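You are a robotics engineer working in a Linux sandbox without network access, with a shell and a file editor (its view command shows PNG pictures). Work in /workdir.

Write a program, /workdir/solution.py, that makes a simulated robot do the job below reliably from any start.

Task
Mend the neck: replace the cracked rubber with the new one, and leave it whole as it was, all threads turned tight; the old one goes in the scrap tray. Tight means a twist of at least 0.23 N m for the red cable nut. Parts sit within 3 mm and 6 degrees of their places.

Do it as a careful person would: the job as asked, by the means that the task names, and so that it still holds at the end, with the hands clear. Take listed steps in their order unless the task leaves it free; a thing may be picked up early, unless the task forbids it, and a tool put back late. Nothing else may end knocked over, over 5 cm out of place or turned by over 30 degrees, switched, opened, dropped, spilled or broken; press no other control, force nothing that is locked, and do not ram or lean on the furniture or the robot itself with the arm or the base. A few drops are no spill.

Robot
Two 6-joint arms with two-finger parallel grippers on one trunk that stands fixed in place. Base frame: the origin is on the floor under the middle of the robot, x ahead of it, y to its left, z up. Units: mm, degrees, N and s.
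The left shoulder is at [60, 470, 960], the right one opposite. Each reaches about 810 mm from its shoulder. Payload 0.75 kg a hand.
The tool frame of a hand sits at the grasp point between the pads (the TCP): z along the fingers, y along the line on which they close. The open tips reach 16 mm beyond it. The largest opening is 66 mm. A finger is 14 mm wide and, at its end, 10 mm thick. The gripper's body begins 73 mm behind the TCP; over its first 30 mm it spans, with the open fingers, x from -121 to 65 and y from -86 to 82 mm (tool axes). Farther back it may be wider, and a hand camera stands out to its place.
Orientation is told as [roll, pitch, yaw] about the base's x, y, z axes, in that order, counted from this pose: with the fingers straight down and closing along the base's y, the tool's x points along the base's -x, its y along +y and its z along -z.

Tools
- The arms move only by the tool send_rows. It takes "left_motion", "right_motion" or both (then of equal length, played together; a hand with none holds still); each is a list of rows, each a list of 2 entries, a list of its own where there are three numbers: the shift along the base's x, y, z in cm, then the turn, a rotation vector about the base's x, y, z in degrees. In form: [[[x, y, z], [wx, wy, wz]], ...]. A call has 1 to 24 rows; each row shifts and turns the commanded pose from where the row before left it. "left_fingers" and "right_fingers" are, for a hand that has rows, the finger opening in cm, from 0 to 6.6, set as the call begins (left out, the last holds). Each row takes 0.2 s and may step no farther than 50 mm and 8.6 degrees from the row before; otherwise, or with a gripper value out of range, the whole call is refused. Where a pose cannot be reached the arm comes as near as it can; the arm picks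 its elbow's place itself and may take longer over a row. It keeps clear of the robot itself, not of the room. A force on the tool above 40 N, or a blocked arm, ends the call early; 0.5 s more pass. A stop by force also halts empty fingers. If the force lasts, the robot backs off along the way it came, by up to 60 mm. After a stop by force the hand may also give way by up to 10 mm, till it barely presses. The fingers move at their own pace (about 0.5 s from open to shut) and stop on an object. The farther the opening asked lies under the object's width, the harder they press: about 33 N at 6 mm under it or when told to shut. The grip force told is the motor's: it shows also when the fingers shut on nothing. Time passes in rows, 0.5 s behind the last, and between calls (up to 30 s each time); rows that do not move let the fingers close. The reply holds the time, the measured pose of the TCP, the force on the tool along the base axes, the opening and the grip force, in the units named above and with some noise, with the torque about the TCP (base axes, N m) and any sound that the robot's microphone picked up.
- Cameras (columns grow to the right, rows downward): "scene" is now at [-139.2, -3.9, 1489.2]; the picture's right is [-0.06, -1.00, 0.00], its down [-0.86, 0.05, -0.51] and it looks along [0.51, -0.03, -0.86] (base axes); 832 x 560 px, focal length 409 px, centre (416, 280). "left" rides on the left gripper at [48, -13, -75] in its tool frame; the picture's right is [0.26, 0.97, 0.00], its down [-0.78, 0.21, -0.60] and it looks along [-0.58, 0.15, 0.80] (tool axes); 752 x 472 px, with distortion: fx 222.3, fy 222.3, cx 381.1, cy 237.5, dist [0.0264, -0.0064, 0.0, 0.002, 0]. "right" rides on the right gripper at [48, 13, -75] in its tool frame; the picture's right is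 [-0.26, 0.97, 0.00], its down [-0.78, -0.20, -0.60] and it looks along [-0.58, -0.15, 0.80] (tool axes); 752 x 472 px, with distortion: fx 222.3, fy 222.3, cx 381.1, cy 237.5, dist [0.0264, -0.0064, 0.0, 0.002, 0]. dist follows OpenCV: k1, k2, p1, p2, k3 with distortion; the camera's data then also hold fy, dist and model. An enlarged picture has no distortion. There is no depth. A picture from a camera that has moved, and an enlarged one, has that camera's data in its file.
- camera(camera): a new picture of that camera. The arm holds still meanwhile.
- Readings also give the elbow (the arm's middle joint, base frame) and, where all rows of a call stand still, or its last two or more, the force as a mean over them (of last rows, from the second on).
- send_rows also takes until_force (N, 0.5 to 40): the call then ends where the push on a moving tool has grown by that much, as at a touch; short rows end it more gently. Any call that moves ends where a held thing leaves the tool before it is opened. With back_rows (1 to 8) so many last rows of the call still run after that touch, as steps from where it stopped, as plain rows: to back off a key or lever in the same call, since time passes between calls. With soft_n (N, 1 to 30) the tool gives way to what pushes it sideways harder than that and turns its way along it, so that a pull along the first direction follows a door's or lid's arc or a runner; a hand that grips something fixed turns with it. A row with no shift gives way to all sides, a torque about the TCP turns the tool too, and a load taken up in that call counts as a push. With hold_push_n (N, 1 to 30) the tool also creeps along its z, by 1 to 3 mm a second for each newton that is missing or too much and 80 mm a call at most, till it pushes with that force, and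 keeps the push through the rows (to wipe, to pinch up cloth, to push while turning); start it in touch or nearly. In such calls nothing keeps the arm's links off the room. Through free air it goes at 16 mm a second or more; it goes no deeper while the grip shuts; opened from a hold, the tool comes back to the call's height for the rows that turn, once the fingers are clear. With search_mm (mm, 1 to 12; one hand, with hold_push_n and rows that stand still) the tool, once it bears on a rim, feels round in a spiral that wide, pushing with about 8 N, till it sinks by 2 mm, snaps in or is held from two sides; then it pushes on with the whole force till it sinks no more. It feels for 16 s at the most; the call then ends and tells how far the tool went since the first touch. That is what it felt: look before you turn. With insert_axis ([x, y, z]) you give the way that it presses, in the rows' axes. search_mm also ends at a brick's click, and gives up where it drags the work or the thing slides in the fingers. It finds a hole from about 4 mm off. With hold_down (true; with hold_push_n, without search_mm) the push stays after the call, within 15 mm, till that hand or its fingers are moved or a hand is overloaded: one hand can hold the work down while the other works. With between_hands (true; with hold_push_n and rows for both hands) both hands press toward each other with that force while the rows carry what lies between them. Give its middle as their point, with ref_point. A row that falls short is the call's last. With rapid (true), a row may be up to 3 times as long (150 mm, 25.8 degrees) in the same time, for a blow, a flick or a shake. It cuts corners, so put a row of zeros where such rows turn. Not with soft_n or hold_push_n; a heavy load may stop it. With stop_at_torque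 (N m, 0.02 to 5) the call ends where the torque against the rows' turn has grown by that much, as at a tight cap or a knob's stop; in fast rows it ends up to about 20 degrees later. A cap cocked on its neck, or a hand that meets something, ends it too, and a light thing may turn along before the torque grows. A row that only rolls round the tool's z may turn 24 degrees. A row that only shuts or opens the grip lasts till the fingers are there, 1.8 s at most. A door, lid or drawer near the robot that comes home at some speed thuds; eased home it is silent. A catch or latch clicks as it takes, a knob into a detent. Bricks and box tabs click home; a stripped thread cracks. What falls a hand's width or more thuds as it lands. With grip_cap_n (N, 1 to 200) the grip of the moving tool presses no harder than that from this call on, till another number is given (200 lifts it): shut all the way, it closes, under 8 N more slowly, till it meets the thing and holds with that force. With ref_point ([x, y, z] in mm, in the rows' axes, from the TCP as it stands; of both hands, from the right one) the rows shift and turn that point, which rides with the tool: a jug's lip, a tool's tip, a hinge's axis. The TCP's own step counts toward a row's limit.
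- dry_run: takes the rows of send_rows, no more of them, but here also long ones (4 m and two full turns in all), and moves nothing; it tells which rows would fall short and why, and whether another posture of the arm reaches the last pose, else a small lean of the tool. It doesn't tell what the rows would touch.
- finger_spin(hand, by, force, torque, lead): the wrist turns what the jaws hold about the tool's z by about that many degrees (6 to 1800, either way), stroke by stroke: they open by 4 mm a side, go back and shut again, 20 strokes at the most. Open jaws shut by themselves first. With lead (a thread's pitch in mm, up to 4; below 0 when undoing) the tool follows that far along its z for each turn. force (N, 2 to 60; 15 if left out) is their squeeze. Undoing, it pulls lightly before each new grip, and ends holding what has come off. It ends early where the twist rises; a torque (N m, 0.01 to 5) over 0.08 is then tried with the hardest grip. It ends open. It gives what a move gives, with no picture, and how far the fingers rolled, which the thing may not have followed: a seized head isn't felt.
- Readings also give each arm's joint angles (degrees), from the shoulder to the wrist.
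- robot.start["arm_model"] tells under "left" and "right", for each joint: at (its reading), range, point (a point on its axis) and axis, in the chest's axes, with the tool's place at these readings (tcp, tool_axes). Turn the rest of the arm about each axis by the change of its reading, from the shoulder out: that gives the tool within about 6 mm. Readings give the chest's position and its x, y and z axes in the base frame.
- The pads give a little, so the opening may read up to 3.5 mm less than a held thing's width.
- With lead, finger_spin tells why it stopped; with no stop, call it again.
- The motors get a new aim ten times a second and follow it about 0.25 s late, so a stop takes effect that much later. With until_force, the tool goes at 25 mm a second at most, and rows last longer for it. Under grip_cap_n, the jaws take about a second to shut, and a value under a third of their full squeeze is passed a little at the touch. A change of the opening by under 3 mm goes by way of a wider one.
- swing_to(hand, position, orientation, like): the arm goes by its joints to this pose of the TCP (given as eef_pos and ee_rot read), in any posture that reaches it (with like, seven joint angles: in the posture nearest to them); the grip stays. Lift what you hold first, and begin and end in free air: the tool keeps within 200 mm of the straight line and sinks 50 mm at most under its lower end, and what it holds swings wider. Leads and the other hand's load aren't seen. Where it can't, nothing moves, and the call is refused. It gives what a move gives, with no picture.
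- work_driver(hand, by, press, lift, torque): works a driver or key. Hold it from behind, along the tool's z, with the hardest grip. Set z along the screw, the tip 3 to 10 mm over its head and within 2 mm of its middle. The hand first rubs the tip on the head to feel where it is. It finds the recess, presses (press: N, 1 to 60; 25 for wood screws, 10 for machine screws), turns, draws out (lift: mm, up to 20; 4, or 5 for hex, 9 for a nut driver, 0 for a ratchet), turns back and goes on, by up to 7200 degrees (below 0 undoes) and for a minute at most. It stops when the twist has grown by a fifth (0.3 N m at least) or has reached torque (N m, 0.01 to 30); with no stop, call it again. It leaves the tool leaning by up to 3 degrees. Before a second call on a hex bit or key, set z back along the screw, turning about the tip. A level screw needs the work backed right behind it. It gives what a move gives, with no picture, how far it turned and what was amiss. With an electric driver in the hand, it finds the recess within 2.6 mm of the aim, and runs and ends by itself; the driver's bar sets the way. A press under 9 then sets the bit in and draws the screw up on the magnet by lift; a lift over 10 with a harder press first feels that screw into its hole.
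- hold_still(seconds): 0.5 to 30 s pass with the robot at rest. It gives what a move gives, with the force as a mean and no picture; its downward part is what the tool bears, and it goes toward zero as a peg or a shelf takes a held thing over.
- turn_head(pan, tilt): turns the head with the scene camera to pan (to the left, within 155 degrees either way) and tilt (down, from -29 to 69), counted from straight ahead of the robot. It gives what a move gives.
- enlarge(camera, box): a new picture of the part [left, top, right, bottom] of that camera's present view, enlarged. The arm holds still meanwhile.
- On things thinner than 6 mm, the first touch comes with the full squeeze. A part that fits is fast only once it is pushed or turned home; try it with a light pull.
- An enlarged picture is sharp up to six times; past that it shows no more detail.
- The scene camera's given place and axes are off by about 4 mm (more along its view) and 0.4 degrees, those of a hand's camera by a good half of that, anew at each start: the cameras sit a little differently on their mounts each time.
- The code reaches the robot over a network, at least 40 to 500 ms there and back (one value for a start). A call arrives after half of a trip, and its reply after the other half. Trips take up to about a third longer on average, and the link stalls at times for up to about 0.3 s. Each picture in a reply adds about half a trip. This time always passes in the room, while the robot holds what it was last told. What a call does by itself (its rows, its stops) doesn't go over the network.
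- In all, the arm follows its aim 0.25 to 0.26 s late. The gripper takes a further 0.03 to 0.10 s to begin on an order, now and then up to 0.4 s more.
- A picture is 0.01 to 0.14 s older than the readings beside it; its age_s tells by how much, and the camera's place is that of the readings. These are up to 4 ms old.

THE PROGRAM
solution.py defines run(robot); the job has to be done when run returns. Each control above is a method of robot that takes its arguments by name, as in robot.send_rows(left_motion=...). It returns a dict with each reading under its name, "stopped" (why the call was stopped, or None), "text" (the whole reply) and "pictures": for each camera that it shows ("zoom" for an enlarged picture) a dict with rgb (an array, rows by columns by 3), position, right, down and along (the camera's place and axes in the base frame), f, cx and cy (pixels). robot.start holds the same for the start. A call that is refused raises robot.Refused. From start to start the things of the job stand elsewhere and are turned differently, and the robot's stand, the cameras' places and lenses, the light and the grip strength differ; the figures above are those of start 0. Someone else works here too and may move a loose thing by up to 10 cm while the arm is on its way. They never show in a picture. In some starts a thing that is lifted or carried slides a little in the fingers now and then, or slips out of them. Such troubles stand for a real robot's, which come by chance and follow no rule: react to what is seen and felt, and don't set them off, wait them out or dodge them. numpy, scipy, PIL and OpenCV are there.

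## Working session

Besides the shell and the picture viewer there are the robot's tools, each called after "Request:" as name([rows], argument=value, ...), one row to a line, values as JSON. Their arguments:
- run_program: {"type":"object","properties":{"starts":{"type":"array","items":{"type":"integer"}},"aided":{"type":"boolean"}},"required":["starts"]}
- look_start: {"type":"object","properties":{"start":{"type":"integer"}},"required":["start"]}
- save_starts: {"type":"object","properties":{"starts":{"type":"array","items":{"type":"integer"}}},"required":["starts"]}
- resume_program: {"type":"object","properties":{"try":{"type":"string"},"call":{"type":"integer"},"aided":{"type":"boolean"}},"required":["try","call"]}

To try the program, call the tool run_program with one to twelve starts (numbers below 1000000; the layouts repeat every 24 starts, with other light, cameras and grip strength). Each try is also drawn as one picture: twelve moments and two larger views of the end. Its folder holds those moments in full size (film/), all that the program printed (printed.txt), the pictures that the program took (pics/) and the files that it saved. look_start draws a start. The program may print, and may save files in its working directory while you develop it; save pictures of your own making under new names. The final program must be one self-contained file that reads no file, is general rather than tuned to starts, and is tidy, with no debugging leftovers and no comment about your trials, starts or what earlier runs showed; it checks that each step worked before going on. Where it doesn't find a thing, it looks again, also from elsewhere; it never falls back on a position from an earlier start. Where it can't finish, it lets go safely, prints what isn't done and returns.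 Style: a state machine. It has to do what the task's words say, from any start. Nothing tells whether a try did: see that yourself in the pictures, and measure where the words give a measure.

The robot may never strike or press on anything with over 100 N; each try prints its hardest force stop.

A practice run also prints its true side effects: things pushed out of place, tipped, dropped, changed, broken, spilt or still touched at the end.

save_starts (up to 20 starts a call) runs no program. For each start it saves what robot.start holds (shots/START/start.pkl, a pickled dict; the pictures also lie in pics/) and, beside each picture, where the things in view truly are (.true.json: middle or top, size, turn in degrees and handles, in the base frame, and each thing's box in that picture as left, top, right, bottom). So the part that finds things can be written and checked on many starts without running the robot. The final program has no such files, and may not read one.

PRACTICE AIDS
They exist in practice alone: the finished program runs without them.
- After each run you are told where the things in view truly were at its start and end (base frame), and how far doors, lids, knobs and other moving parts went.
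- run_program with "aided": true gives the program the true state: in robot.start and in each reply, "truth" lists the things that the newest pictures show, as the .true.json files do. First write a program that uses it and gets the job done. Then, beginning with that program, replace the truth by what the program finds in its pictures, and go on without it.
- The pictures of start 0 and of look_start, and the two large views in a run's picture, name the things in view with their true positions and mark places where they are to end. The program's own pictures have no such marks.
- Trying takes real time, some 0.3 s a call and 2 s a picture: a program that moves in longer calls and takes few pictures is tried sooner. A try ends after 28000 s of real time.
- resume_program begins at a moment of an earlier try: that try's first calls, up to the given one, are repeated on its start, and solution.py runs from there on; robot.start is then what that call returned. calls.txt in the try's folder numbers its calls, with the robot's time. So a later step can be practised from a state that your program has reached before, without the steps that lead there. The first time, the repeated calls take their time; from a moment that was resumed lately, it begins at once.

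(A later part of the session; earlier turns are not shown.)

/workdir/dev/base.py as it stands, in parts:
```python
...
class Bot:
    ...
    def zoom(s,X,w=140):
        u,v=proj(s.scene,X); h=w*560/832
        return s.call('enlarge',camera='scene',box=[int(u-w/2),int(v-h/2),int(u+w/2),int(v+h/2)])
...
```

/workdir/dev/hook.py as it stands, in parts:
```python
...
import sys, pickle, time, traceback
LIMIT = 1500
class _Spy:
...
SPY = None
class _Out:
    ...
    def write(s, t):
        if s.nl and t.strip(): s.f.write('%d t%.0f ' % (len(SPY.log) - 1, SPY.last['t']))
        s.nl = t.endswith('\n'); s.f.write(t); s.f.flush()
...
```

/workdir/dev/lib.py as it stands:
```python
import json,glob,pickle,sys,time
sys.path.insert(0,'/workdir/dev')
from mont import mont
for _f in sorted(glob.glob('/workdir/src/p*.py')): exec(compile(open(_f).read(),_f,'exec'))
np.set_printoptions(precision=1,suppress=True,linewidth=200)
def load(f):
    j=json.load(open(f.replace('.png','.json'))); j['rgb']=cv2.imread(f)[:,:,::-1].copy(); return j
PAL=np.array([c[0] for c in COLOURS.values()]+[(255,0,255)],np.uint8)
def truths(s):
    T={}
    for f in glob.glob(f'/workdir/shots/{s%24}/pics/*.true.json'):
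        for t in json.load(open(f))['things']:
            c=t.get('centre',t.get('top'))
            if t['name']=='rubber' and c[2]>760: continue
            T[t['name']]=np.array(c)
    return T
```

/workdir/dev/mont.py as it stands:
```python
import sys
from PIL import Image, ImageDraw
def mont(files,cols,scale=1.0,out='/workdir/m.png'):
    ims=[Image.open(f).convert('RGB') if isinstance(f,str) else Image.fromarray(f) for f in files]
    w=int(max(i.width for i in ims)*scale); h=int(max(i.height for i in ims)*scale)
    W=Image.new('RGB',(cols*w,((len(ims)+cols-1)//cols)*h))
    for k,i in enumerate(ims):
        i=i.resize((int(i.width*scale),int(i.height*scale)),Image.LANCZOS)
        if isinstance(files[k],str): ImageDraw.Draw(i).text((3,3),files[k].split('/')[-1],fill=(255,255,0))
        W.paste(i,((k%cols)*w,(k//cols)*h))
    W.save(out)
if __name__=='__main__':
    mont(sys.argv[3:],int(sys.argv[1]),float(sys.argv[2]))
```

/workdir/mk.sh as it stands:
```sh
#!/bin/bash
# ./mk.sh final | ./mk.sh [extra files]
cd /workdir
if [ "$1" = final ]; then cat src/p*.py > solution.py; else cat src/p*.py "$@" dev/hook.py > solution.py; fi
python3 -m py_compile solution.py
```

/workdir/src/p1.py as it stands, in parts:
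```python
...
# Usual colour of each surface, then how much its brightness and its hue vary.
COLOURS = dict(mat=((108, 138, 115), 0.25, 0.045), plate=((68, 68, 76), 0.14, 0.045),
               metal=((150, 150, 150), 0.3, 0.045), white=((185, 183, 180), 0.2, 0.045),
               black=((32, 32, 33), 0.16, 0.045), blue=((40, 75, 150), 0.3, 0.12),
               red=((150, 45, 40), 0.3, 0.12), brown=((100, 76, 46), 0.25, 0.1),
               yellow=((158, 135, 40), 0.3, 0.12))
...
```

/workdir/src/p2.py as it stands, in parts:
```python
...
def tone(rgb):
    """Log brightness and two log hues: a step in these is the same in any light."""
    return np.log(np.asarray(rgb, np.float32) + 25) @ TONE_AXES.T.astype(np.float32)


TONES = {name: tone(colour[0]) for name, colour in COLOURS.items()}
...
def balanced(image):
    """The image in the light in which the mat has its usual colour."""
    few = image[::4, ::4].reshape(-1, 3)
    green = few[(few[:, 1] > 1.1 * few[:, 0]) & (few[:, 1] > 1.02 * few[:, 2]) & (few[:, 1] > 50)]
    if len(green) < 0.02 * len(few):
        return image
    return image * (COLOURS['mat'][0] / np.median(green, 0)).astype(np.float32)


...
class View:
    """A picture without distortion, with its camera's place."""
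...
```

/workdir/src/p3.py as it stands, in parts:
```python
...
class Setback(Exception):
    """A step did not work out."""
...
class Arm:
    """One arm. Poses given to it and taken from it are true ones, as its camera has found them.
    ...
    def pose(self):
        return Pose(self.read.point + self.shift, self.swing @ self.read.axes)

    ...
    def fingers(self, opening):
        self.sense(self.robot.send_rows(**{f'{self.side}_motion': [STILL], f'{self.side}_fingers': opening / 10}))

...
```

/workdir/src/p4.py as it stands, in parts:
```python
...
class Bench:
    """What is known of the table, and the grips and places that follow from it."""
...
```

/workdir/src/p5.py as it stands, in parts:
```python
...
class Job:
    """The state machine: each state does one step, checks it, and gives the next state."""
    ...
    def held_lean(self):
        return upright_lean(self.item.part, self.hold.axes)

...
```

```bash
cd /workdir && grep -E "held|lay c|Setback" runs/016_start11/log.txt | cut -c1-150; grep -E "held|lay c" runs/016_start20/log.txt | cut -c1-150 | head -4; grep -H Setback runs/016_start{1,3,5,16}/log.txt | cut -c1-170; ls runs/016_start11/pics | tail -8
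```

```text
80 t135 held cable nut [ 1.4 -0.7  0.8] [ 0.9 -1.  57. ] 2.49
80 t135 lay cable nut [ 478.7 -145.3  751.8] right -0.05 -0.0 0.0 1.0
80 t135 Setback in lay_down: something lies in that place
83 t140 held cable nut [0. 0. 0.] [-0.   0.1 57. ] 2.51
83 t140 lay cable nut [ 388.7 -175.3  751.8] right 0.9 -0.0 0.02 1.0
83 t140 Setback in lay_down: something lies in that place
86 t144 held cable nut [0. 0. 0.] [ 0.  0. 57.] 2.64
86 t144 lay cable nut [ 318.7 -155.3  751.8] right 0.9 -29.75 0.0 1.0
86 t144 Setback in lay_down: something lies in that place
89 t149 held cable nut [-0. -0. -0.] [ 0.2 -0.1 57. ] 2.44
89 t149 lay cable nut [ 438.7 -185.3  751.8] right 0.9 -0.0 0.04 1.0
89 t149 Setback in lay_down: something lies in that place
92 t154 held cable nut [ 0.2  0.1 -0.2] [-0.2  0.2 57. ] 2.53
92 t154 lay cable nut [498.7 -95.3 751.8] right 1.08 29.83 0.04 1.0
92 t154 Setback in lay_down: something lies in that place
95 t160 held cable nut [-0.1 -0.   0.1] [-0.2 -0.1 57. ] 2.54
95 t160 lay cable nut [ 338.7 -205.3  751.8] right 0.88 0.0 0.0 1.0
95 t160 Setback in lay_down: something lies in that place
97 t163 held cable nut [0. 0. 0.] [ 0. -0. 57.] 2.47
97 t163 lay cable nut [ 488.7 -195.3  751.8] right 0.69 29.8 0.1 1.0
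86 t154 held cable nut [ 0.5 -0.4  1.8] [ 0.7 -0.7 57. ] 2.36
86 t154 lay cable nut [ 370.  -220.   751.8] right -0.04 0.0 0.06 1.0
89 t159 held cable nut [0. 0. 0.] [-0. -0. 57.] 2.5
89 t159 lay cable nut [310.   20.  751.8] right 0.71 -0.0 0.08 1.0
runs/016_start5/log.txt:218 t405 Setback in put_on: stopped in row 10 (left hand): the held thing left the tool; the commanded pose is now the measured one
109_zoom.json
109_zoom.png
113_zoom.json
113_zoom.png
117_zoom.json
117_zoom.png
119_zoom.json
119_zoom.png
```

```bash
cd /workdir && ls runs/016_start11/pics | tr '\n' ' '; python3 dev/mont.py 2 0.8 runs/016_start11/pics/109_zoom.png runs/016_start11/pics/113_zoom.png; grep -h "lay " runs/016_start{1,16}/log.txt | cut -c1-100
```

```text
000_left.json 000_left.png 000_right.json 000_right.png 000_scene.json 000_scene.png 007_scene.json 007_scene.png 008_zoom.json 008_zoom.png 013_zoom.json 013_zoom.png 014_zoom.json 014_zoom.png 021_zoom.json 021_zoom.png 022_zoom.json 022_zoom.png 026_zoom.json 026_zoom.png 099_zoom.json 099_zoom.png 102_zoom.json 102_zoom.png 106_zoom.json 106_zoom.png 109_zoom.json 109_zoom.png 113_zoom.json 113_zoom.png 117_zoom.json 117_zoom.png 119_zoom.json 119_zoom.png 84 t146 lay cable nut [304.  102.  751.8] left 0.1 -0.0 1.0 1.0
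98 t171 lay bushing [314. 152. 747.] left 11.78 -0.0 1.0 1.0
112 t197 lay head plate [364. 202. 746.] left 12.04 0.0 1.0 1.0
126 t224 lay rubber [444. 222. 748.] left 11.79 -0.0 1.0 1.0
140 t252 lay neck disc [524.  202.  744.5] left 12.14 -0.0 1.0 1.0
77 t147 lay cable nut [ 332.  -164.   751.8] right -0.15 -29.75 1.0 1.0
91 t174 lay bushing [ 522. -104.  747.] right 11.99 0.0 1.0 1.0
106 t206 lay head plate [302.  96. 746.] right 12.15 29.94 1.0 1.0
121 t238 lay rubber [ 552. -154.  748.] right 12.08 0.0 1.0 1.0
136 t272 lay neck disc [ 602.  -214.   744.5] right 11.96 -54.92 1.0 1.0
```

View /workdir/m.png

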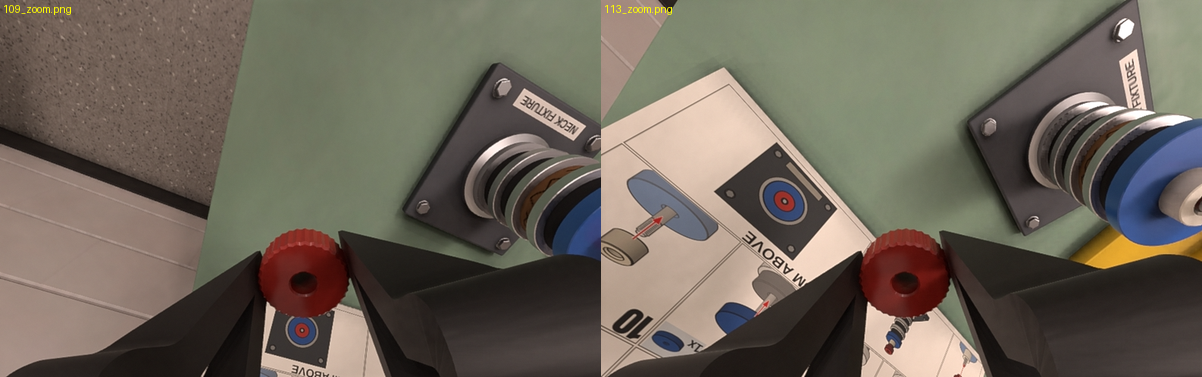

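Request:
save_starts(starts=[100,101,102,103,104,105,106,107,108,109,110,111,112,113,114,115,116,117,118,119])

```text
shots/100: start.pkl, pics/000_scene.true.json, pics/000_right.true.json, pics/000_left.true.json
shots/101: start.pkl, pics/000_scene.true.json, pics/000_right.true.json, pics/000_left.true.json
shots/102: start.pkl, pics/000_scene.true.json, pics/000_right.true.json, pics/000_left.true.json
shots/103: start.pkl, pics/000_scene.true.json, pics/000_right.true.json, pics/000_left.true.json
shots/104: start.pkl, pics/000_scene.true.json, pics/000_right.true.json, pics/000_left.true.json
shots/105: start.pkl, pics/000_scene.true.json, pics/000_right.true.json, pics/000_left.true.json
shots/106: start.pkl, pics/000_scene.true.json, pics/000_right.true.json, pics/000_left.true.json
shots/107: start.pkl, pics/000_scene.true.json, pics/000_right.true.json, pics/000_left.true.json
shots/108: start.pkl, pics/000_scene.true.json, pics/000_right.true.json, pics/000_left.true.json
shots/109: start.pkl, pics/000_scene.true.json, pics/000_right.true.json, pics/000_left.true.json
shots/110: start.pkl, pics/000_scene.true.json, pics/000_right.true.json, pics/000_left.true.json
shots/111: start.pkl, pics/000_scene.true.json, pics/000_right.true.json, pics/000_left.true.json
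shots/112: start.pkl, pics/000_scene.true.json, pics/000_right.true.json, pics/000_left.true.json
shots/113: start.pkl, pics/000_scene.true.json, pics/000_right.true.json, pics/000_left.true.json
shots/114: start.pkl, pics/000_scene.true.json, pics/000_right.true.json, pics/000_left.true.json
shots/115: start.pkl, pics/000_scene.true.json, pics/000_right.true.json, pics/000_left.true.json
shots/116: start.pkl, pics/000_scene.true.json, pics/000_right.true.json, pics/000_left.true.json
shots/117: start.pkl, pics/000_scene.true.json, pics/000_right.true.json, pics/000_left.true.json
shots/118: start.pkl, pics/000_scene.true.json, pics/000_right.true.json, pics/000_left.true.json
shots/119: start.pkl, pics/000_scene.true.json, pics/000_right.true.json, pics/000_left.true.json
```

```bash
cd /workdir && cat > dev/t_cast.py <<'EOF'
import glob,cv2,numpy as np
rows=[]
for f in sorted(glob.glob('/workdir/shots/*/pics/*.png')):
    if 'true' in f: continue
    im=cv2.GaussianBlur(cv2.imread(f)[:,:,::-1].astype('float32'),(0,0),0.7)[::4,::4].reshape(-1,3)
    L=np.log(im+1); g=L[:,1]-(L[:,0]+L[:,2])/2; w=L[:,0]-L[:,2]
    m=(g>0.11)&(g<0.36)&(abs(w)<0.5)&(im[:,1]>50)
    old=(im[:,1]>1.1*im[:,0])&(im[:,1]>1.02*im[:,2])&(im[:,1]>50)
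    n=(im[:,1]>120)&(g<0.11)&(abs(w)<0.45)
    if m.mean()>0.02: rows.append((np.median(g[m]),np.median(w[m]),np.median(im[m,1]),m.mean(),old.mean(),np.median(g[n]) if n.any() else 0,f[15:]))
    else: print('few',f,m.mean())
A=np.array([r[:6] for r in rows]); np.set_printoptions(precision=2,suppress=True)
print(len(A)); print(np.percentile(A,[0,5,50,95,100],axis=0))
for r in sorted(rows,key=lambda r:r[4]/r[3])[:6]: print(np.array(r[:6]),r[6])
for r in sorted(rows,key=lambda r:-r[5])[:3]: print(np.array(r[:6]),r[6])
EOF
python3 dev/t_cast.py
```

```text
132
[[  0.12  -0.26  94.7    0.05   0.    -0.04]
 [  0.13  -0.15 109.74   0.06   0.05  -0.03]
 [  0.15  -0.02 135.97   0.17   0.16  -0.  ]
 [  0.18   0.11 172.3    0.23   0.22   0.02]
 [  0.18   0.16 208.85   0.24   0.24   0.03]]
[  0.13   0.14 142.66   0.16   0.    -0.03] 11/pics/000_right.png
[  0.13   0.13 130.43   0.18   0.    -0.03] 20/pics/000_right.png
[  0.16   0.16 140.85   0.19   0.02   0.01] 109/pics/000_right.png
[  0.14   0.11 131.08   0.17   0.04  -0.02] 102/pics/000_left.png
[  0.14  -0.26 158.87   0.2    0.06  -0.  ] 4/pics/000_left.png
[  0.15   0.11 134.99   0.21   0.1   -0.01] 117/pics/000_left.png
[  0.18  -0.16 144.69   0.17   0.17   0.03] 110/pics/000_right.png
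[  0.17  -0.01 141.74   0.21   0.21   0.03] 7/pics/000_left.png
[  0.18   0.03 135.83   0.23   0.22   0.02] 14/pics/000_left.png
```

```bash
cd /workdir && python3 - <<'EOF'
def sub(f, a, b):
    s = open(f).read(); assert s.count(a) == 1, (f, a, s.count(a)); open(f, 'w').write(s.replace(a, b))
sub('/workdir/src/p2.py', '''    green = few[(few[:, 1] > 1.1 * few[:, 0]) & (few[:, 1] > 1.02 * few[:, 2]) & (few[:, 1] > 50)]
    if len(green) < 0.02 * len(few):
        return image
    return image * (COLOURS['mat'][0] / np.median(green, 0)).astype(np.float32)
''', '''    red, green, blue = np.log(few + 1).T
    mat = few[(np.abs(green - (red + blue) / 2 - 0.17) < 0.09) & (np.abs(red - blue) < 0.36) & (few[:, 1] > 50)]
    if len(mat) < 0.02 * len(few):
        return image
    return image * (COLOURS['mat'][0] / np.median(mat, 0)).astype(np.float32)
''')
EOF
cat > dev/t_lab.py <<'EOF'
exec(open('/workdir/dev/lib.py').read())
T=[]
for f in sys.argv[1:]:
    v=View(load(f)); a=np.clip(v.image,0,255).astype(np.uint8); b=PAL[v.labels]
    T.append(cv2.resize(np.vstack([a,b]),(400,500),interpolation=cv2.INTER_AREA)[:,:,::-1])
cv2.imwrite('/workdir/m.png',np.hstack(T))
EOF
python3 dev/t_lab.py runs/016_start11/pics/113_zoom.png shots/4/pics/000_left.png shots/109/pics/000_right.png runs/016_start20/pics/014_zoom.png
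```

```text
(no output)
```

View /workdir/m.png

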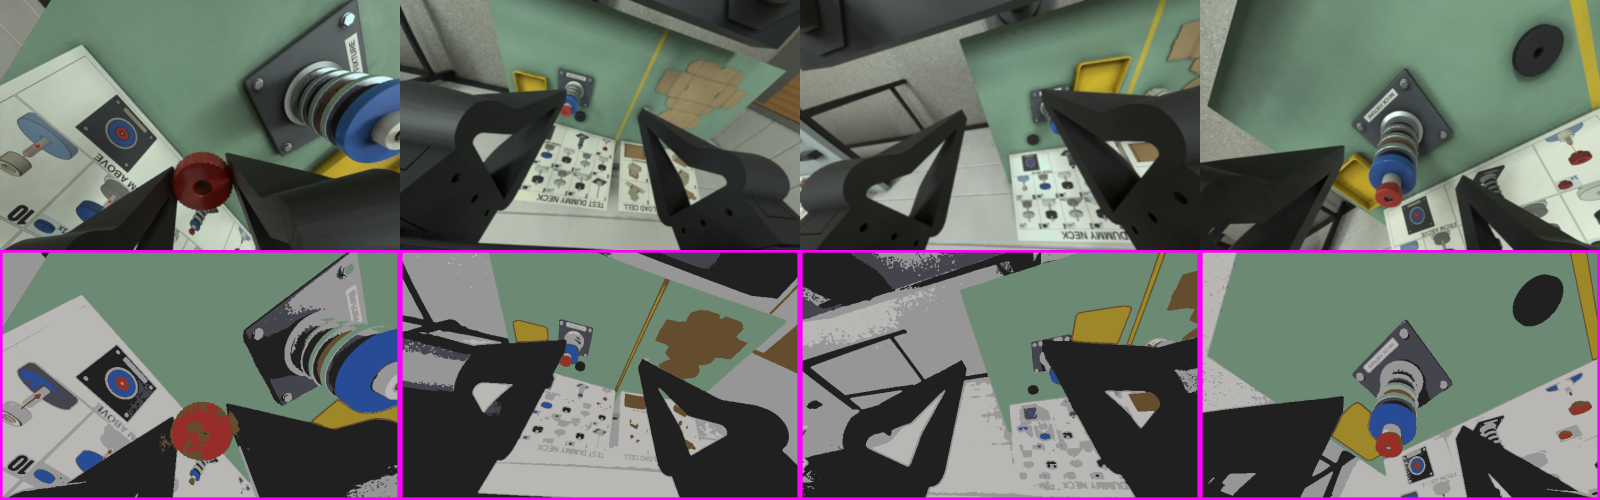

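```bash
cd /workdir && cat > dev/stats.py <<'EOF'
import sys,re,glob,collections,numpy as np
D=collections.defaultdict(list); num=r'-?\d+\.?\d*'
for pat in sys.argv[1:]:
  for f in glob.glob(f'/workdir/runs/{pat}/log.txt'):
    for l in open(f):
        w=l.split(None,2)
        if len(w)<3: continue
        t=w[2]; name=re.match(r'[a-z ]*',t.strip()).group().strip(); v=[float(x) for x in re.findall(num,t)]; tag=f.split('/')[-2][-7:]+':'+w[0]
        k=name.split()[0] if name else ''
        if k=='top': D[name+' share'].append((v[3],tag)); D[name+' colour'].append((v[4],tag)); D['top |dz|'].append((-abs(v[2]),tag))
        if k=='spot': D[name].append((v[3],tag))
        if k=='fit': D[name].append((v[3],tag))
        if k=='neck': D[name].append((v[0],tag))
        if k=='held': D[name].append((v[6],tag)); D['held slide'].append((-np.linalg.norm(v[:3]),tag)); D['held tip'].append((-np.hypot(v[3],v[4]),tag))
        if k=='wriggle': D[name].append((v[0],tag))
        if k=='tray' : D[k].append((v[-1],tag))
        if k=='survey': D['survey share'].append((v[4],tag)); D['survey brown'].append((v[5],tag))
        if k=='loose': D[k].append((max(v[6:]),tag)); len(v)>7 and D['loose margin'].append((abs(v[6]-v[7]),tag))
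for k in sorted(D):
    s=sorted(D[k]); print('%-26s n%3d med %.2f  low '%(k,len(s),s[len(s)//2][0]),' '.join('%.2f@%s'%x for x in s[:3]))
EOF
python3 dev/stats.py '016*'
cat > dev/t_col.py <<'EOF'
exec(open('/workdir/dev/lib.py').read())
import collections
D=collections.defaultdict(list)
for f in sorted(glob.glob('/workdir/runs/01[3-6]*/pics/*zoom.png'))[::6]:
    v=View(load(f))
    for k,n in enumerate(COLOURS):
        m=cv2.erode((v.labels==k).astype(np.uint8),np.ones((7,7)))>0
        if m.sum()>300: D[n].append(np.median(v.image[m],0))
for n in D: print(n,COLOURS[n][0],len(D[n]),np.median(D[n],0),(100*(tone(np.array(D[n]))-TONES[n])).mean(0),(100*tone(np.array(D[n]))).std(0))
EOF
python3 dev/t_col.py
```

```text
fit                        n 28 med 0.99  low  0.72@_start3:203 0.77@_start5:186 0.79@_start1:192
held bushing               n  8 med 2.21  low  2.03@_start3:97 2.04@_start3:273 2.08@start16:253
held cable nut             n 22 med 2.50  low  2.33@start20:101 2.34@_start3:293 2.36@start20:86
held cracked rubber        n  1 med 2.31  low  2.31@_start3:154
held head plate            n  8 med 2.47  low  2.34@_start3:112 2.35@_start3:251 2.36@_start1:112
held neck disc             n  8 med 2.34  low  2.16@start16:136 2.23@_start3:140 2.29@_start3:210
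held rubber                n 12 med 2.52  low  2.35@_start3:189 2.36@_start3:230 2.41@_start1:219
held slide                 n 59 med -1.00  low  -4.01@_start1:178 -2.55@_start5:238 -2.38@_start5:198
held tip                   n 59 med -0.54  low  -2.00@_start5:279 -1.91@_start5:172 -1.84@_start5:198
loose                      n  5 med 3.24  low  3.07@_start3:287 3.11@_start1:274 3.24@_start5:293
loose margin               n  4 med 0.63  low  0.59@_start1:274 0.63@_start3:287 0.63@start16:267
neck                       n 95 med 0.92  low  0.68@_start5:223 0.72@_start5:311 0.72@start16:282
spot bushing               n  4 med 1.00  low  1.00@_start1:253 1.00@_start3:266 1.00@_start5:273
spot cable nut             n  4 med 1.00  low  1.00@_start1:274 1.00@_start3:287 1.00@_start5:293
spot cracked rubber        n  1 med 1.00  low  1.00@_start3:164
spot head plate            n  4 med 1.00  low  1.00@_start1:233 1.00@_start3:245 1.00@_start5:252
spot neck disc             n  5 med 1.00  low  0.95@_start5:186 1.00@_start1:192 1.00@_start3:203
spot rubber                n 17 med 0.99  low  0.93@_start3:7 0.94@_start1:163 0.94@start20:7
survey brown               n  6 med 1.00  low  1.00@_start1:7 1.00@_start3:7 1.00@_start5:7
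survey share               n  6 med 0.86  low  0.81@_start1:7 0.82@_start3:7 0.84@_start5:7
top bushing colour         n  8 med 1.00  low  1.00@_start1:269 1.00@_start1:92 1.00@_start3:282
top bushing share          n  8 med 0.93  low  0.91@_start3:282 0.93@_start1:92 0.93@_start3:91
top cable nut colour       n 18 med 1.00  low  1.00@_start1:22 1.00@_start1:288 1.00@_start1:292
top cable nut share        n 18 med 1.00  low  0.85@_start1:292 0.87@_start1:288 0.89@_start5:307
top cracked rubber colour  n  4 med 0.97  low  0.94@_start3:148 0.94@_start5:151 0.97@start16:144
top cracked rubber share   n  4 med 0.91  low  0.84@start16:144 0.88@_start1:148 0.91@_start5:151
top head plate colour      n  8 med 0.92  low  0.89@start16:241 0.89@start16:99 0.92@_start1:106
top head plate share       n  8 med 0.96  low  0.95@_start1:248 0.95@_start5:268 0.96@_start1:106
top neck disc colour       n  8 med 1.00  low  1.00@_start1:134 1.00@_start1:207 1.00@_start3:134
top neck disc share        n  8 med 0.98  low  0.94@_start1:207 0.96@start16:201 0.98@_start1:134
top rubber colour          n 13 med 0.94  low  0.03@_start5:223 0.94@_start1:120 0.94@_start1:187
top rubber share           n 13 med 1.00  low  0.00@_start5:223 0.97@start16:114 0.99@_start3:120
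top |dz|                   n 59 med -0.20  low  -1.10@_start3:385 -1.00@start16:144 -0.70@_start5:382
tray                       n 15 med 1.00  low  0.89@_start3:172 0.93@_start1:154 0.96@start16:363
wriggle bushing            n  4 med 14.17  low  12.73@start16:255 13.33@_start5:281 14.17@_start1:262
wriggle cable nut          n  4 med 5.50  low  5.26@_start1:282 5.44@start16:276 5.50@_start5:301
wriggle head plate         n  4 med 13.63  low  11.70@_start3:254 12.72@start16:234 13.63@_start1:241
wriggle neck disc          n  4 med 13.35  low  11.78@_start3:212 12.76@_start5:201 13.35@_start1:200
wriggle rubber             n  8 med 13.55  low  10.97@_start3:233 11.44@_start5:240 12.89@start16:214
mat (108, 138, 115) 100 [108.5 138.7 115.7] [ 0.4 -0.1 -0.1] [0.3 0.1 0.1]
plate (68, 68, 76) 95 [68.9 75.2 77. ] [ 1.5 -4.7  2.7] [3.5 0.9 1.3]
metal (150, 150, 150) 100 [114.7 117.6 109.9] [-16.5  -2.    3.2] [6.9 0.9 1.8]
white (185, 183, 180) 100 [198.3 206.8 189.7] [ 3.5 -3.2  3. ] [4.7 0.5 0.8]
black (32, 32, 33) 100 [32.2 33.6 30.5] [ 1.  -1.9  4.2] [6.2 0.8 1.8]
blue (40, 75, 150) 75 [ 48.   86.9 151.8] [ 4.5  1.5 10.7] [5.6 3.3 4. ]
red (150, 45, 40) 53 [151.1  53.5  46.1] [ 0.5 -7.2 -2. ] [12.4  3.9  3. ]
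brown (100, 76, 46) 83 [120.1  90.6  58.8] [ 6.2 -2.8 -6.8] [16.   7.   6.4]
yellow (158, 135, 40) 90 [155.3 131.2  34.1] [-3.6  0.3  2.1] [8.5 1.6 6.1]
```

```bash
cd /workdir && sed -i "s/mat=((108, 138, 115)/mat=((113, 138, 122)/" src/p1.py && awk '$1>=212 && $1<=232' runs/016_start5/log.txt | cut -c1-140; awk '$1>=160 && $1<=182' runs/016_start1/log.txt | grep -vE "shift|==" | cut -c1-120; grep turn runs/016_start1/log.txt | tail -7 | cut -c1-100
```

```text
213 t392 spot rubber [323.7 157.2 740. ] 1.0
213 t392 fit [323.9 156.3 748.8] 0.96
216 t398 pick rubber [ 4.2  0.  11. ] 12.04 46.5
217 t402 == carry
217 t402 == put_on
218 t405 Setback in put_on: stopped in row 10 (left hand): the held thing left the tool; the commanded pose is now the measured one
218 t405 == recover
219 t406 == take_stock
223 t410 neck 0.68
223 t410   shift [-12.3 -10.8  -1. ] change [1.3 0.7 1.1] swing [ 3.5 -3.  -2.2]
223 t410 top rubber [ 0.  -0.   0.1] 0.0 0.03
223 t410 == plan
223 t410 == fetch
223 t410 == search
225 t415 tray [510.5 -27.5   0. ] 90 1.0
225 t415 spot rubber [281.5 127.  740. ] 0.97
225 t415 == plan
225 t415 == fetch
225 t415 fetch rubber [281.5 127.  748. ] [ 0.  0. 57.] left (17, -90) 15.8
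231 t429 spot rubber [290.5 122.5 740. ] 0.99
231 t429 fit [291.4 123.4 753.5] 1.0
231 t429 loose [291.4 123.4 753.8] [-0.8 -1.2 57. ] [3.48]
163 t298 spot rubber [310.5 -36.  740. ] 0.94
163 t298 fit [311.1 -37.9 748.5] 1.0
163 t298 fetch rubber [311.1 -37.9 748.5] [ 0.  0. 57.] left (12, -15) 1.8
169 t309 spot rubber [312.1 -33.9 740. ] 1.0
169 t309 fit [314.1 -37.  746.6] 0.89
175 t319 pick rubber [ 5.   0.  12.4] 12.09 46.5
178 t327 neck 0.92
178 t327 held rubber [ 0.3  0.1 -4. ] [-1.3  0.2 57. ] 2.42
180 t335 wriggle rubber 15.04 [-1. -1. -2.]
334 t612 turn -179.47 2.03 [-2.2 -1.6 -0.5] 0.05 False
338 t619 turn -179.45 1.41 [-2.1 -1.2  0.3] 0.03 False
342 t626 turn -179.23 0.79 [-2.1 -1.3  0.7] 0.02 False
346 t633 turn -179.35 0.16 [-2.4 -1.6 -0.7] 0.03 False
350 t640 turn -179.04 -0.46 [-1.5 -0.9  2. ] 0.12 False
354 t648 turn -103.88 -0.5 [-1.1 -0.3  1.2] -0.2 True
359 t656 turn -11.49 -0.5 [ 0.7  1.  -0.8] -0.06 True
```

```bash
cd /workdir && cat > dev/x_grem.py <<'EOF'

# ---- dev gremlin: deliberate drops to exercise the recovery
import random
QUOTA = {'cable nut': 1, 'bushing': 2, 'head plate': 1, 'rubber': 1, 'neck disc': 1}
CHANCE, STOP_AT = 1.0, 5
class G: job = None; rows = None; rnd = None; quota = dict(QUOTA)
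_init = Job.__init__
def _i(self, robot):
    _init(self, robot); G.job = self; G.quota = dict(QUOTA); G.rows = None
    G.rnd = random.Random(int(abs(robot.start['left_eef_pos'][0]) * 10 + robot.start['right_eef_pos'][2] * 100))
Job.__init__ = _i
_carry = Job.carry
def carry(self):
    name = self.item.part.name
    if G.quota.get(name, 0) > 0 and abs(self.held_lean() - 12) < 20 and G.rnd.random() < CHANCE:
        G.quota[name] -= 1; G.rows = G.rnd.randint(1, 8)
    return _carry(self)
Job.carry = carry
_plan = Job.plan
def plan(self):
    state = _plan(self); G.rows = None
    if STOP_AT and len(self.fixture.parts) <= STOP_AT and state == self.take_off: print('test over'); return None
    return state
Job.plan = plan
_send = Arm.send
def send(self, aims, rapid=False, **o):
    if G.rows is None or not G.job.hold: return _send(self, aims, rapid, **o)
    if G.rows >= len(aims) - 3: G.rows = max(G.rows - (len(aims) - 3), 1); return _send(self, aims, rapid, **o)
    k, G.rows = G.rows, None
    _send(self, aims[:k], rapid, **o)
    print('GREMLIN', G.job.item.part.name, (self.pose.point - G.job.fixture.origin).round())
    try: _send(self, aims[k:k + 2], rapid, **{self.side + '_fingers': min(6.6, G.job.item.part.radius / 5 + 0.6)})
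    except Setback: pass
    self.fingers(0); self.aim = None
    raise Setback('the held thing left the tool')
Arm.send = send
_look = Bench.measure
def measure(self, view, item):
    if item.astray:
        d = dict(view.__dict__); d['image'] = d['image'].astype(np.float16)
        T = SPY.last.get('truth') or []; T = T['things'] if isinstance(T, dict) else T
        T = [t for t in T if item.part.name in t['name'] and 'centre' in t]
        t = min(T, key=lambda t: np.linalg.norm(np.array(t['centre']) - item.middle)) if T else None
        pickle.dump((d, t, self.fixture.origin, self.fixture.axes, len(self.fixture.parts)), open(f'tumble_{len(SPY.log) - 1}.pkl', 'wb'))
        print('TRUTH', t and (np.array(t['centre']), t['tilt']))
    return _look(self, view, item)
Bench.measure = measure
EOF
sed -i 's/^LIMIT = 1500/LIMIT = 2200/' dev/hook.py; ./mk.sh dev/x_grem.py
```

```text
(no output)
```

Request:
run_program(starts=[11,20,8,6], aided=true)

```text
start 11: the program ran to its end; ended at 938 s after 475 calls; force stops 2, the hardest at 43 N; side effects: none; picture: runs/018_start11/film.png
truly, at the start (base frame, mm): rubber middle [385.0, -27.0, 780.0], turned -90.0 degrees; neck disc middle [385.0, -27.0, 792.0], turned -90.0 degrees; rubber middle [385.0, -27.0, 805.0], turned -90.0 degrees; neck disc middle [385.0, -27.0, 817.0], turned -90.0 degrees; rubber middle [497.0, 41.0, 748.0], turned -30.0 degrees; neck disc middle [385.0, -27.0, 842.0], turned -90.0 degrees; rubber middle [385.0, -27.0, 855.0], turned -90.0 degrees; blue head plate middle [385.0, -27.0, 869.0], turned -90.0 degrees; cable bushing middle [385.0, -27.0, 882.0], turned -90.0 degrees; red cable nut middle [385.0, -27.0, 897.0], turned -90.0 degrees; cracked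 rubber middle [385.0, -27.0, 830.0], turned -90.0 degrees; neck scrap top [348.0, 118.0, 744.0], turned -70.0 degrees; scrap tray middle [348.0, 118.0, 752.0], turned -70.0 degrees; load cell middle [419.0, 273.0, 758.0], turned -90.0 degrees; brown mailer right inner wall middle [279.0, 290.0, 741.0], turned to -0.0 degrees (shut 90.0, open 0.0); brown mailer right wall top middle [279.0, 317.0, 741.0], turned to -0.0 degrees (shut 90.0, open 0.0)
truly, at the end (base frame, mm): rubber middle [385.0, -27.0, 780.0], turned -87.0 degrees; neck disc middle [385.0, -27.0, 792.0], turned -86.0 degrees; rubber middle [385.0, -27.0, 805.0], turned -85.0 degrees; neck disc middle [385.0, -27.0, 817.0], turned -83.0 degrees; rubber middle [497.0, 41.0, 748.0], turned -30.0 degrees; neck disc middle [384.0, -27.0, 842.0], turned -78.0 degrees; rubber middle [392.0, -96.0, 757.0], turned 133.0 degrees; blue head plate middle [335.0, -173.0, 746.0], turned -96.0 degrees; cable bushing middle [485.0, -172.0, 747.0], turned -11.0 degrees; red cable nut middle [461.0, -138.0, 748.0], turned -114.0 degrees; cracked rubber middle [385.0, -27.0, 830.0], turned -81.0 degrees; neck scrap top [348.0, 118.0, 744.0], turned -70.0 degrees; brown mailer right front ear middle [212.0, 355.0, 741.0], turned to -0.0 degrees (shut 90.0, open 0.0); brown mailer right outer wall middle [279.0, 345.0, 741.0], turned to -0.0 degrees (shut 90.0, open 0.0); brown mailer front wall middle [210.0, 443.0, 741.0], turned to 0.0 degrees (shut 90.0, open 0.0); brown mailer middle [279.0, 443.0, 741.0], turned -90.0 degrees
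truly, parts that move: brown mailer right inner wall turns from 90 (shut) to 0 (open) degrees: -0 at the start, -0 to -0 on the way, -0 at the end; brown mailer right wall top turns from 90 (shut) to 0 (open) degrees: -0 at the start, -0 to -0 on the way, -0 at the end; brown mailer right front ear turns from 90 (shut) to 0 (open) degrees: -0 at the start, -0 to -0 on the way, -0 at the end; brown mailer right outer wall turns from 90 (shut) to 0 (open) degrees: -0 at the start, -0 to -0 on the way, -0 at the end; brown mailer front wall turns from 90 (shut) to 0 (open) degrees: 0 at the start, 0 to 0 on the way, 0 at the end; brown mailer right lid wing turns from 90 (shut) to 0 (open) degrees: 0 at the start, 0 to 0 on the way, 0 at the end
469 t927 == give_up
475 t938 Not done: the cracked rubber is not in the scrap tray; the neck is not whole with the new rubber; the nut is not tight

start 20: the program ran to its end; ended at 465 s after 267 calls; force stops 0; side effects: neck nut on the floor; picture: runs/018_start20/film.png
truly, at the start (base frame, mm): rubber middle [435.0, -77.0, 780.0], turned -90.0 degrees; neck disc middle [435.0, -77.0, 792.0], turned -90.0 degrees; rubber middle [435.0, -77.0, 805.0], turned -90.0 degrees; neck disc middle [435.0, -77.0, 817.0], turned -90.0 degrees; rubber middle [464.0, 112.0, 748.0], turned 131.0 degrees; neck disc middle [435.0, -77.0, 842.0], turned -90.0 degrees; rubber middle [435.0, -77.0, 855.0], turned -90.0 degrees; blue head plate middle [435.0, -77.0, 869.0], turned -90.0 degrees; cable bushing middle [435.0, -77.0, 882.0], turned -90.0 degrees; red cable nut middle [435.0, -77.0, 897.0], turned -90.0 degrees; cracked rubber middle [435.0, -77.0, 830.0], turned -90.0 degrees; neck scrap top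 [475.0, -222.0, 744.0], turned -90.0 degrees; scrap tray middle [475.0, -222.0, 752.0], turned -90.0 degrees; brown mailer right inner wall middle [329.0, 240.0, 741.0], turned to -0.0 degrees (shut 90.0, open 0.0); brown mailer right wall top middle [329.0, 267.0, 741.0], turned to -0.0 degrees (shut 90.0, open 0.0); load cell middle [469.0, 223.0, 758.0], turned -90.0 degrees
truly, at the end (base frame, mm): rubber middle [435.0, -77.0, 780.0], turned -90.0 degrees; neck disc middle [435.0, -77.0, 792.0], turned -90.0 degrees; rubber middle [435.0, -77.0, 805.0], turned -90.0 degrees; neck disc middle [435.0, -77.0, 817.0], turned -90.0 degrees; rubber middle [464.0, 112.0, 748.0], turned 131.0 degrees; neck disc middle [435.0, -77.0, 842.0], turned -90.0 degrees; rubber middle [435.0, -77.0, 855.0], turned -90.0 degrees; blue head plate middle [435.0, -77.0, 869.0], turned -90.0 degrees; cable bushing middle [435.0, -77.0, 882.0], turned -90.0 degrees; red cable nut middle [374.0, -506.0, 12.0], turned -98.0 degrees; cracked rubber middle [435.0, -77.0, 830.0], turned -90.0 degrees; neck scrap top [475.0, -222.0, 744.0], turned -90.0 degrees; brown mailer front wall middle [260.0, 393.0, 741.0], turned to 0.0 degrees (shut 90.0, open 0.0); brown mailer middle [329.0, 393.0, 741.0], turned -90.0 degrees; brown mailer right front ear middle [262.0, 305.0, 741.0], turned to -0.0 degrees (shut 90.0, open 0.0); brown mailer left front ear middle [262.0, 481.0, 741.0], turned to -0.0 degrees (shut 90.0, open 0.0)
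truly, parts that move: brown mailer right inner wall turns from 90 (shut) to 0 (open) degrees: -0 at the start, -0 to -0 on the way, -0 at the end; brown mailer right wall top turns from 90 (shut) to 0 (open) degrees: -0 at the start, -0 to -0 on the way, -0 at the end; brown mailer front wall turns from 90 (shut) to 0 (open) degrees: 0 at the start, 0 to 0 on the way, 0 at the end; brown mailer left front ear turns from 90 (shut) to 0 (open) degrees: -0 at the start, -0 to -0 on the way, -0 at the end; brown mailer right front ear turns from 90 (shut) to 0 (open) degrees: -0 at the start, -0 to -0 on the way, -0 at the end; brown mailer right lid wing turns from 90 (shut) to 0 (open) degrees: 0 at the start, 0 to 0 on the way, 0 at the end
264 t458 == give_up
267 t465 Not done: the cracked rubber is not in the scrap tray; the neck is not whole with the new rubber; the nut is not tight

start 8: the program ran to its end; ended at 635 s after 303 calls; force stops 0; side effects: none; picture: runs/018_start8/film.png
truly, at the start (base frame, mm): rubber middle [435.0, 123.0, 780.0], turned -90.0 degrees; neck disc middle [435.0, 123.0, 792.0], turned -90.0 degrees; rubber middle [435.0, 123.0, 805.0], turned -90.0 degrees; neck disc middle [435.0, 123.0, 817.0], turned -90.0 degrees; rubber middle [542.0, 210.0, 748.0], turned 89.0 degrees; neck disc middle [435.0, 123.0, 842.0], turned -90.0 degrees; rubber middle [435.0, 123.0, 855.0], turned -90.0 degrees; blue head plate middle [435.0, 123.0, 869.0], turned -90.0 degrees; cable bushing middle [435.0, 123.0, 882.0], turned -90.0 degrees; red cable nut middle [435.0, 123.0, 897.0], turned -90.0 degrees; cracked rubber middle [435.0, 123.0, 830.0], turned -90.0 degrees; neck scrap top [475.0, -22.0, 744.0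], turned -90.0 degrees; scrap tray middle [475.0, -22.0, 752.0], turned -90.0 degrees; load cell middle [469.0, 423.0, 758.0], turned -90.0 degrees; brown mailer right inner wall middle [329.0, 440.0, 741.0], turned to -0.0 degrees (shut 90.0, open 0.0); brown mailer right wall top middle [329.0, 467.0, 741.0], turned to -0.0 degrees (shut 90.0, open 0.0)
truly, at the end (base frame, mm): rubber middle [435.0, 123.0, 780.0], turned -90.0 degrees; neck disc middle [435.0, 123.0, 792.0], turned -90.0 degrees; rubber middle [435.0, 123.0, 805.0], turned -90.0 degrees; neck disc middle [435.0, 123.0, 817.0], turned -90.0 degrees; rubber middle [542.0, 210.0, 748.0], turned 89.0 degrees; neck disc middle [314.0, 175.0, 744.0], turned -96.0 degrees; rubber middle [343.0, 245.0, 748.0], turned -105.0 degrees; blue head plate middle [313.0, 32.0, 746.0], turned -150.0 degrees; cable bushing middle [456.0, 278.0, 747.0], turned 135.0 degrees; red cable nut middle [379.0, 292.0, 748.0], turned -180.0 degrees; cracked rubber middle [435.0, 123.0, 830.0], turned -90.0 degrees; neck scrap top [475.0, -22.0, 744.0], turned -90.0 degrees; scrap tray middle [475.0, -22.0, 752.0], turned -90.0 degrees; brown mailer right inner wall middle [329.0, 440.0, 741.0], turned to -0.0 degrees (shut 90.0, open 0.0); load cell middle [469.0, 423.0, 758.0], turned -90.0 degrees; brown mailer right wall top middle [329.0, 467.0, 741.0], turned to -0.0 degrees (shut 90.0, open 0.0)
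truly, parts that move: brown mailer right inner wall turns from 90 (shut) to 0 (open) degrees: -0 at the start, -0 to -0 on the way, -0 at the end; brown mailer right wall top turns from 90 (shut) to 0 (open) degrees: -0 at the start, -0 to -0 on the way, -0 at the end; brown mailer right front ear turns from 90 (shut) to 0 (open) degrees: -0 at the start, -0 to -0 on the way, -0 at the end; brown mailer right outer wall turns from 90 (shut) to 0 (open) degrees: -0 at the start, -0 to -0 on the way, -0 at the end; brown mailer right back ear turns from 90 (shut) to 0 (open) degrees: 0 at the start, 0 to 0 on the way, 0 at the end
303 t634 == plan
303 t634 test over

start 6: the program ran to its end; ended at 427 s after 257 calls; force stops 0; side effects: none; picture: runs/018_start6/film.png
truly, at the start (base frame, mm): rubber middle [485.0, 73.0, 780.0], turned -90.0 degrees; neck disc middle [485.0, 73.0, 792.0], turned -90.0 degrees; rubber middle [485.0, 73.0, 805.0], turned -90.0 degrees; neck disc middle [485.0, 73.0, 817.0], turned -90.0 degrees; rubber middle [482.0, 292.0, 748.0], turned 115.0 degrees; neck disc middle [485.0, 73.0, 842.0], turned -90.0 degrees; rubber middle [485.0, 73.0, 855.0], turned -90.0 degrees; blue head plate middle [485.0, 73.0, 869.0], turned -90.0 degrees; cable bushing middle [485.0, 73.0, 882.0], turned -90.0 degrees; red cable nut middle [485.0, 73.0, 897.0], turned -90.0 degrees; cracked rubber middle [485.0, 73.0, 830.0], turned -90.0 degrees; neck scrap top [525.0, -72.0, 744.0], turned -90.0 degrees; brown mailer right inner wall middle [379.0, 390.0, 741.0], turned to -0.0 degrees (shut 90.0, open 0.0); scrap tray middle [525.0, -72.0, 752.0], turned -90.0 degrees; brown mailer right wall top middle [379.0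, 417.0, 741.0], turned to -0.0 degrees (shut 90.0, open 0.0); load cell middle [519.0, 373.0, 758.0], turned -90.0 degrees
truly, at the end (base frame, mm): rubber middle [485.0, 73.0, 780.0], turned -90.0 degrees; neck disc middle [485.0, 73.0, 792.0], turned -90.0 degrees; rubber middle [485.0, 73.0, 805.0], turned -90.0 degrees; neck disc middle [485.0, 73.0, 817.0], turned -90.0 degrees; rubber middle [482.0, 292.0, 748.0], turned 115.0 degrees; neck disc middle [371.0, 25.0, 744.0], turned -102.0 degrees; rubber middle [364.0, 90.0, 748.0], turned -99.0 degrees; blue head plate middle [349.0, 171.0, 746.0], turned -151.0 degrees; cable bushing middle [432.0, 211.0, 747.0], turned -82.0 degrees; red cable nut middle [484.0, 221.0, 748.0], turned 125.0 degrees; cracked rubber middle [485.0, 73.0, 830.0], turned -90.0 degrees; neck scrap top [525.0, -72.0, 744.0], turned -90.0 degrees; scrap tray middle [525.0, -72.0, 752.0], turned -90.0 degrees; leaflet middle [716.0, 93.0, 873.0], turned -85.0 degrees; brown mailer right inner wall middle [379.0, 390.0, 741.0], turned to -0.0 degrees (shut 90.0, open 0.0); load cell middle [519.0, 373.0, 758.0], turned -90.0 degrees
truly, parts that move: brown mailer right inner wall turns from 90 (shut) to 0 (open) degrees: -0 at the start, -0 to -0 on the way, -0 at the end; brown mailer right wall top turns from 90 (shut) to 0 (open) degrees: -0 at the start, -0 to -0 on the way, -0 at the end; brown mailer right front ear turns from 90 (shut) to 0 (open) degrees: -0 at the start, -0 to -0 on the way, -0 at the end; brown mailer right outer wall turns from 90 (shut) to 0 (open) degrees: -0 at the start, -0 to -0 on the way, -0 at the end; brown mailer right back ear turns from 90 (shut) to 0 (open) degrees: 0 at the start, 0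 to 0 on the way, 0 at the end
257 t427 == plan
257 t427 test over
```

```bash
cd /workdir && cat > dev/lg.sh <<'EOF'
#!/bin/bash
# dev/lg.sh run [from to]
awk -v a=${2:-0} -v b=${3:-99999} '$1>=a && $1<=b' /workdir/runs/$1/log.txt | grep -vE " (==|neck [0-9]|shift|turn|pull|tray|top|survey|nut lean) ?" | sed 's/  */ /g; s/\[ /[/g; s/; the commanded.*//; s/ t[0-9]* / /' | cut -c1-${W:-125}
EOF
chmod +x dev/lg.sh; dev/lg.sh 018_start11 70 | grep -vE "^[0-9]+ (spot|held)" | head -120
```

```text
81 GREMLIN cable nut [13. -16. 935.]
83 Setback in lay_down: the held thing left the tool
90 fetch cable nut [470.5 -140. 751.8] [0. 0. 57.] right (12, 0) 0.0
95 TRUTH (array([468., -142., 748.]), 0)
95 fit [472.5 -140.6 748.9] 1.0
95 loose [472.1 -140.9 749.8] [0.7 0.9 57. ] [3.17, 2.55]
105 pick bushing [5.7 0. 11.7] 12.09 20.7
108 lay bushing [428. -166. 747.] right 12.09 -0.0 1.0 1.0
109 GREMLIN bushing [42. -139. 936.]
111 Setback in lay_down: the held thing left the tool
120 fetch bushing [427. -200. 747.] [0. 0. 57.] right (12, 0) 0.0
125 TRUTH (array([424., -200., 751.]), 90)
125 fit [431.5 -196.2 745.6] 0.26
125 loose [428.1 -197.5 753.4] [-11.9 -55.7 -0.6] [3.04]
125 fetch bushing [428.1 -197.5 753.4] [11.9 55.7 0.6] right (-28, 30) 124.45
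131 TRUTH (array([424., -200., 751.]), 90)
131 fit [423.9 -195.9 748.2] 0.33
131 loose [424.3 -193.7 756.3] [10.1 55.9 4.5] [3.33]
135 pick bushing [2.2 0. 10.6] 57.37 21.0
139 lay bushing [428. -166. 747.] right 57.37 80.58 0.0 0.0
141 Setback in lay_down: the bushing met something
144 lay bushing [298. -146. 747.] right 57.37 80.69 0.0 0.0
146 Setback in lay_down: the bushing met something
149 lay bushing [378. -176. 747.] right 57.37 80.64 0.0 0.0
151 Setback in lay_down: the bushing met something
155 lay bushing [488. -186. 747.] right 57.37 -55.45 0.0 0.0
159 fetch bushing [490.4 -183.4 747. ] [0. 0. 57.] right (12, 30) 3.6
165 TRUTH (array([485., -172., 747.]), 180)
165 fit [490.7 -165.2 749. ] 0.95
165 loose [490.3 -166. 750.3] [-2.5 -3.7 56.8] [3.42]
174 pick head plate [2.2 0. 12.9] 11.87 55.7
176 GREMLIN head plate [-50. -144. 945.]
178 Setback in lay_down: the held thing left the tool
185 fetch head plate [336.5 -172.5 746. ] [0. 0. 57.] right (12, 0) 0.0
190 TRUTH (array([335., -173., 746.]), 0)
190 fit [340.3 -173.2 741.2] 0.96
190 loose [339.9 -173.5 742.3] [-0.3 0.3 57. ] [2.9]
198 pick rubber [3.4 0. 10.1] 11.86 46.5
200 GREMLIN rubber [3. -11. 929.]
202 Setback in lay_down: the held thing left the tool
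211 fetch rubber [398.5 -93.5 748. ] [0. 0. 57.] right (-28, -135) 234.09
217 TRUTH (array([392., -96., 757.]), 157)
217 fit [402.8 -90.3 753.9] 0.42
217 loose [401.5 -90.2 760.3] [-1.9 -23.8 51.8] [2.78]
217 fetch rubber [401.5 -90.2 760.3] [-1.9 -23.8 51.8] right (40, 45) 56.22
226 TRUTH (array([392., -96., 757.]), 157)
226 fit [406.1 -89.4 763.3] 0.26
226 loose [406.1 -89.1 763.4] [-3.2 -23.3 51.9] [2.35]
226 Setback in fetch: the rubber is not where it was seen
255 fetch rubber [418. -104. 748.] [0. 0. 57.] right (22, 30) 60.39
261 TRUTH (array([385., -27., 780.]), 0)
261 fit [431.8 -45.7 760.3] 0.22
261 loose [436.8 -49.7 770.3] [48.9 -1.9 29.3] [1.88]
261 fetch rubber [433. -45.5 760. ] [0. 0. 57.] right (46, 90) 118.94
267 TRUTH (array([497., 41., 748.]), 0)
267 fit [508.3 81.3 750.1] 0.44
267 loose [507.2 51.4 767.9] [-3.3 -5.5 56.6] [2.39]
267 fetch rubber [512.5 73. 748. ] [0. 0. 57.] left (22, 75) 77.65
275 Setback in fetch: the rubber is not where it was seen
306 fetch rubber [418. -104. 748.] [0. 0. 57.] right (22, 30) 60.39
312 TRUTH (array([497., 41., 748.]), 0)
312 fit [494.7 11.7 747.3] 0.16
312 loose [500.1 21. 755. ] [-9.7 -23.8 -50.9] [2.14]
312 fetch rubber [496. 13. 748.] [0. 0. 57.] left (40, -30) 91.54
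319 TRUTH (array([497., 41., 748.]), 0)
319 fit [468.5 27.4 747.9] 0.02
319 loose [481.2 32.2 744.5] [0.8 -1.7 57. ] [2.41]
319 fetch rubber [469. 27. 748.] [0. 0. 57.] left (28, -75) 116.93
325 TRUTH (array([392., -96., 757.]), 157)
325 fit [398.3 -56.1 759.9] 0.36
325 loose [397.3 -56.3 767.7] [-4.5 -23. 52. ] [2.35]
325 fetch rubber [403.8 -58.5 760. ] [0. 0. 57.] right (-28, -105) 212.45
333 TRUTH (array([385., -27., 780.]), 0)
333 fit [443.6 -39.2 759.4] 0.2
333 loose [430. -36. 778.3] [-50.6 26.3 1. ] [1.95]
333 fetch rubber [439.8 -40.5 760. ] [0. 0. 57.] right (46, 90) 118.94
342 TRUTH (array([497., 41., 748.]), 0)
342 fit [493.4 75.6 749.2] 0.09
342 loose [502.9 69.7 751.8] [6.2 2.5 56.6] [1.83]
342 fetch rubber [487.8 75.5 748. ] [0. 0. 57.] left (12, -30) 7.6
350 Setback in fetch: the rubber is not where it was seen
381 fetch rubber [418. -104. 748.] [0. 0. 57.] right (22, 30) 60.39
387 TRUTH (array([497., 41., 748.]), 0)
387 fit [493.1 10.4 746.8] 0.11
387 loose [498.2 17. 760.7] [-20.4 -32.4 -42.2] [2.2]
387 fetch rubber [496. 13. 748.] [0. 0. 57.] left (40, -30) 91.54
394 TRUTH (array([497., 41., 748.]), 0)
394 fit [467.5 29.6 748. ] 0.02
394 loose [481. 32.4 744.2] [1.7 -1.6 57. ] [2.44]
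394 fetch rubber [467.5 29.5 748. ] [0. 0. 57.] left (28, -75) 122.4
400 TRUTH (array([385., -27., 780.]), 0)
400 fit [405. -54.2 760.9] 0.38
400 loose [398.1 -53.3 769.6] [-5.1 -22.9 51.9] [2.29]
400 fetch rubber [405.1 -55.7 761.6] [0. 0. 57.] right (46, 60) 113.18
409 TRUTH (array([385., -27., 780.]), 0)
409 fit [440.5 -35.2 760.4] 0.16
409 loose [447.6 -55.2 774.9] [52.6 -2.6 21.8] [1.75]
409 fetch rubber [445.3 -34.1 760. ] [0. 0. 57.] right (-20, -90) 182.42
416 TRUTH (array([392., -96., 757.]), 157)
416 fit [382.5 -89.6 747.6] 0.0
416 loose [389.7 -88.8 769.6] [51.2 -25. -1.9] [1.97]
416 Setback in fetch: the rubber is out of reach
445 fetch rubber [418. -104. 748.] [0. 0. 57.] right (22, 30) 60.39
451 TRUTH (array([385., -27., 780.]), 0)
451 fit [431.2 -46.2 759.7] 0.2
451 loose [436.2 -52.1 770.7] [49.1 -1.8 29. ] [1.81]
451 fetch rubber [434.5 -47.4 760. ] [0. 0. 57.] right (46, 90) 118.94
457 TRUTH (array([385., -27., 780.]), 0)
457 fit [443.9 -21.8 759.6] 0.16
457 loose [454. -20.3 776.5] [56.4 -7.6 -3. ] [1.49]
457 fetch rubber [445. -21.9 760. ] [0. 0. 57.] right (40, 75) 142.81
462 Setback in fetch: stopped in row 8 (right hand): the force on the tool passed its limit at 43 N (the readings are from af
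465 fetch rubber [445. -21.9 760. ] [0. 0. 57.] right (40, 75) 142.81
469 Setback in fetch: stopped in row 9 (right hand): the force on the tool passed its limit at 40 N (the readings are from af
```

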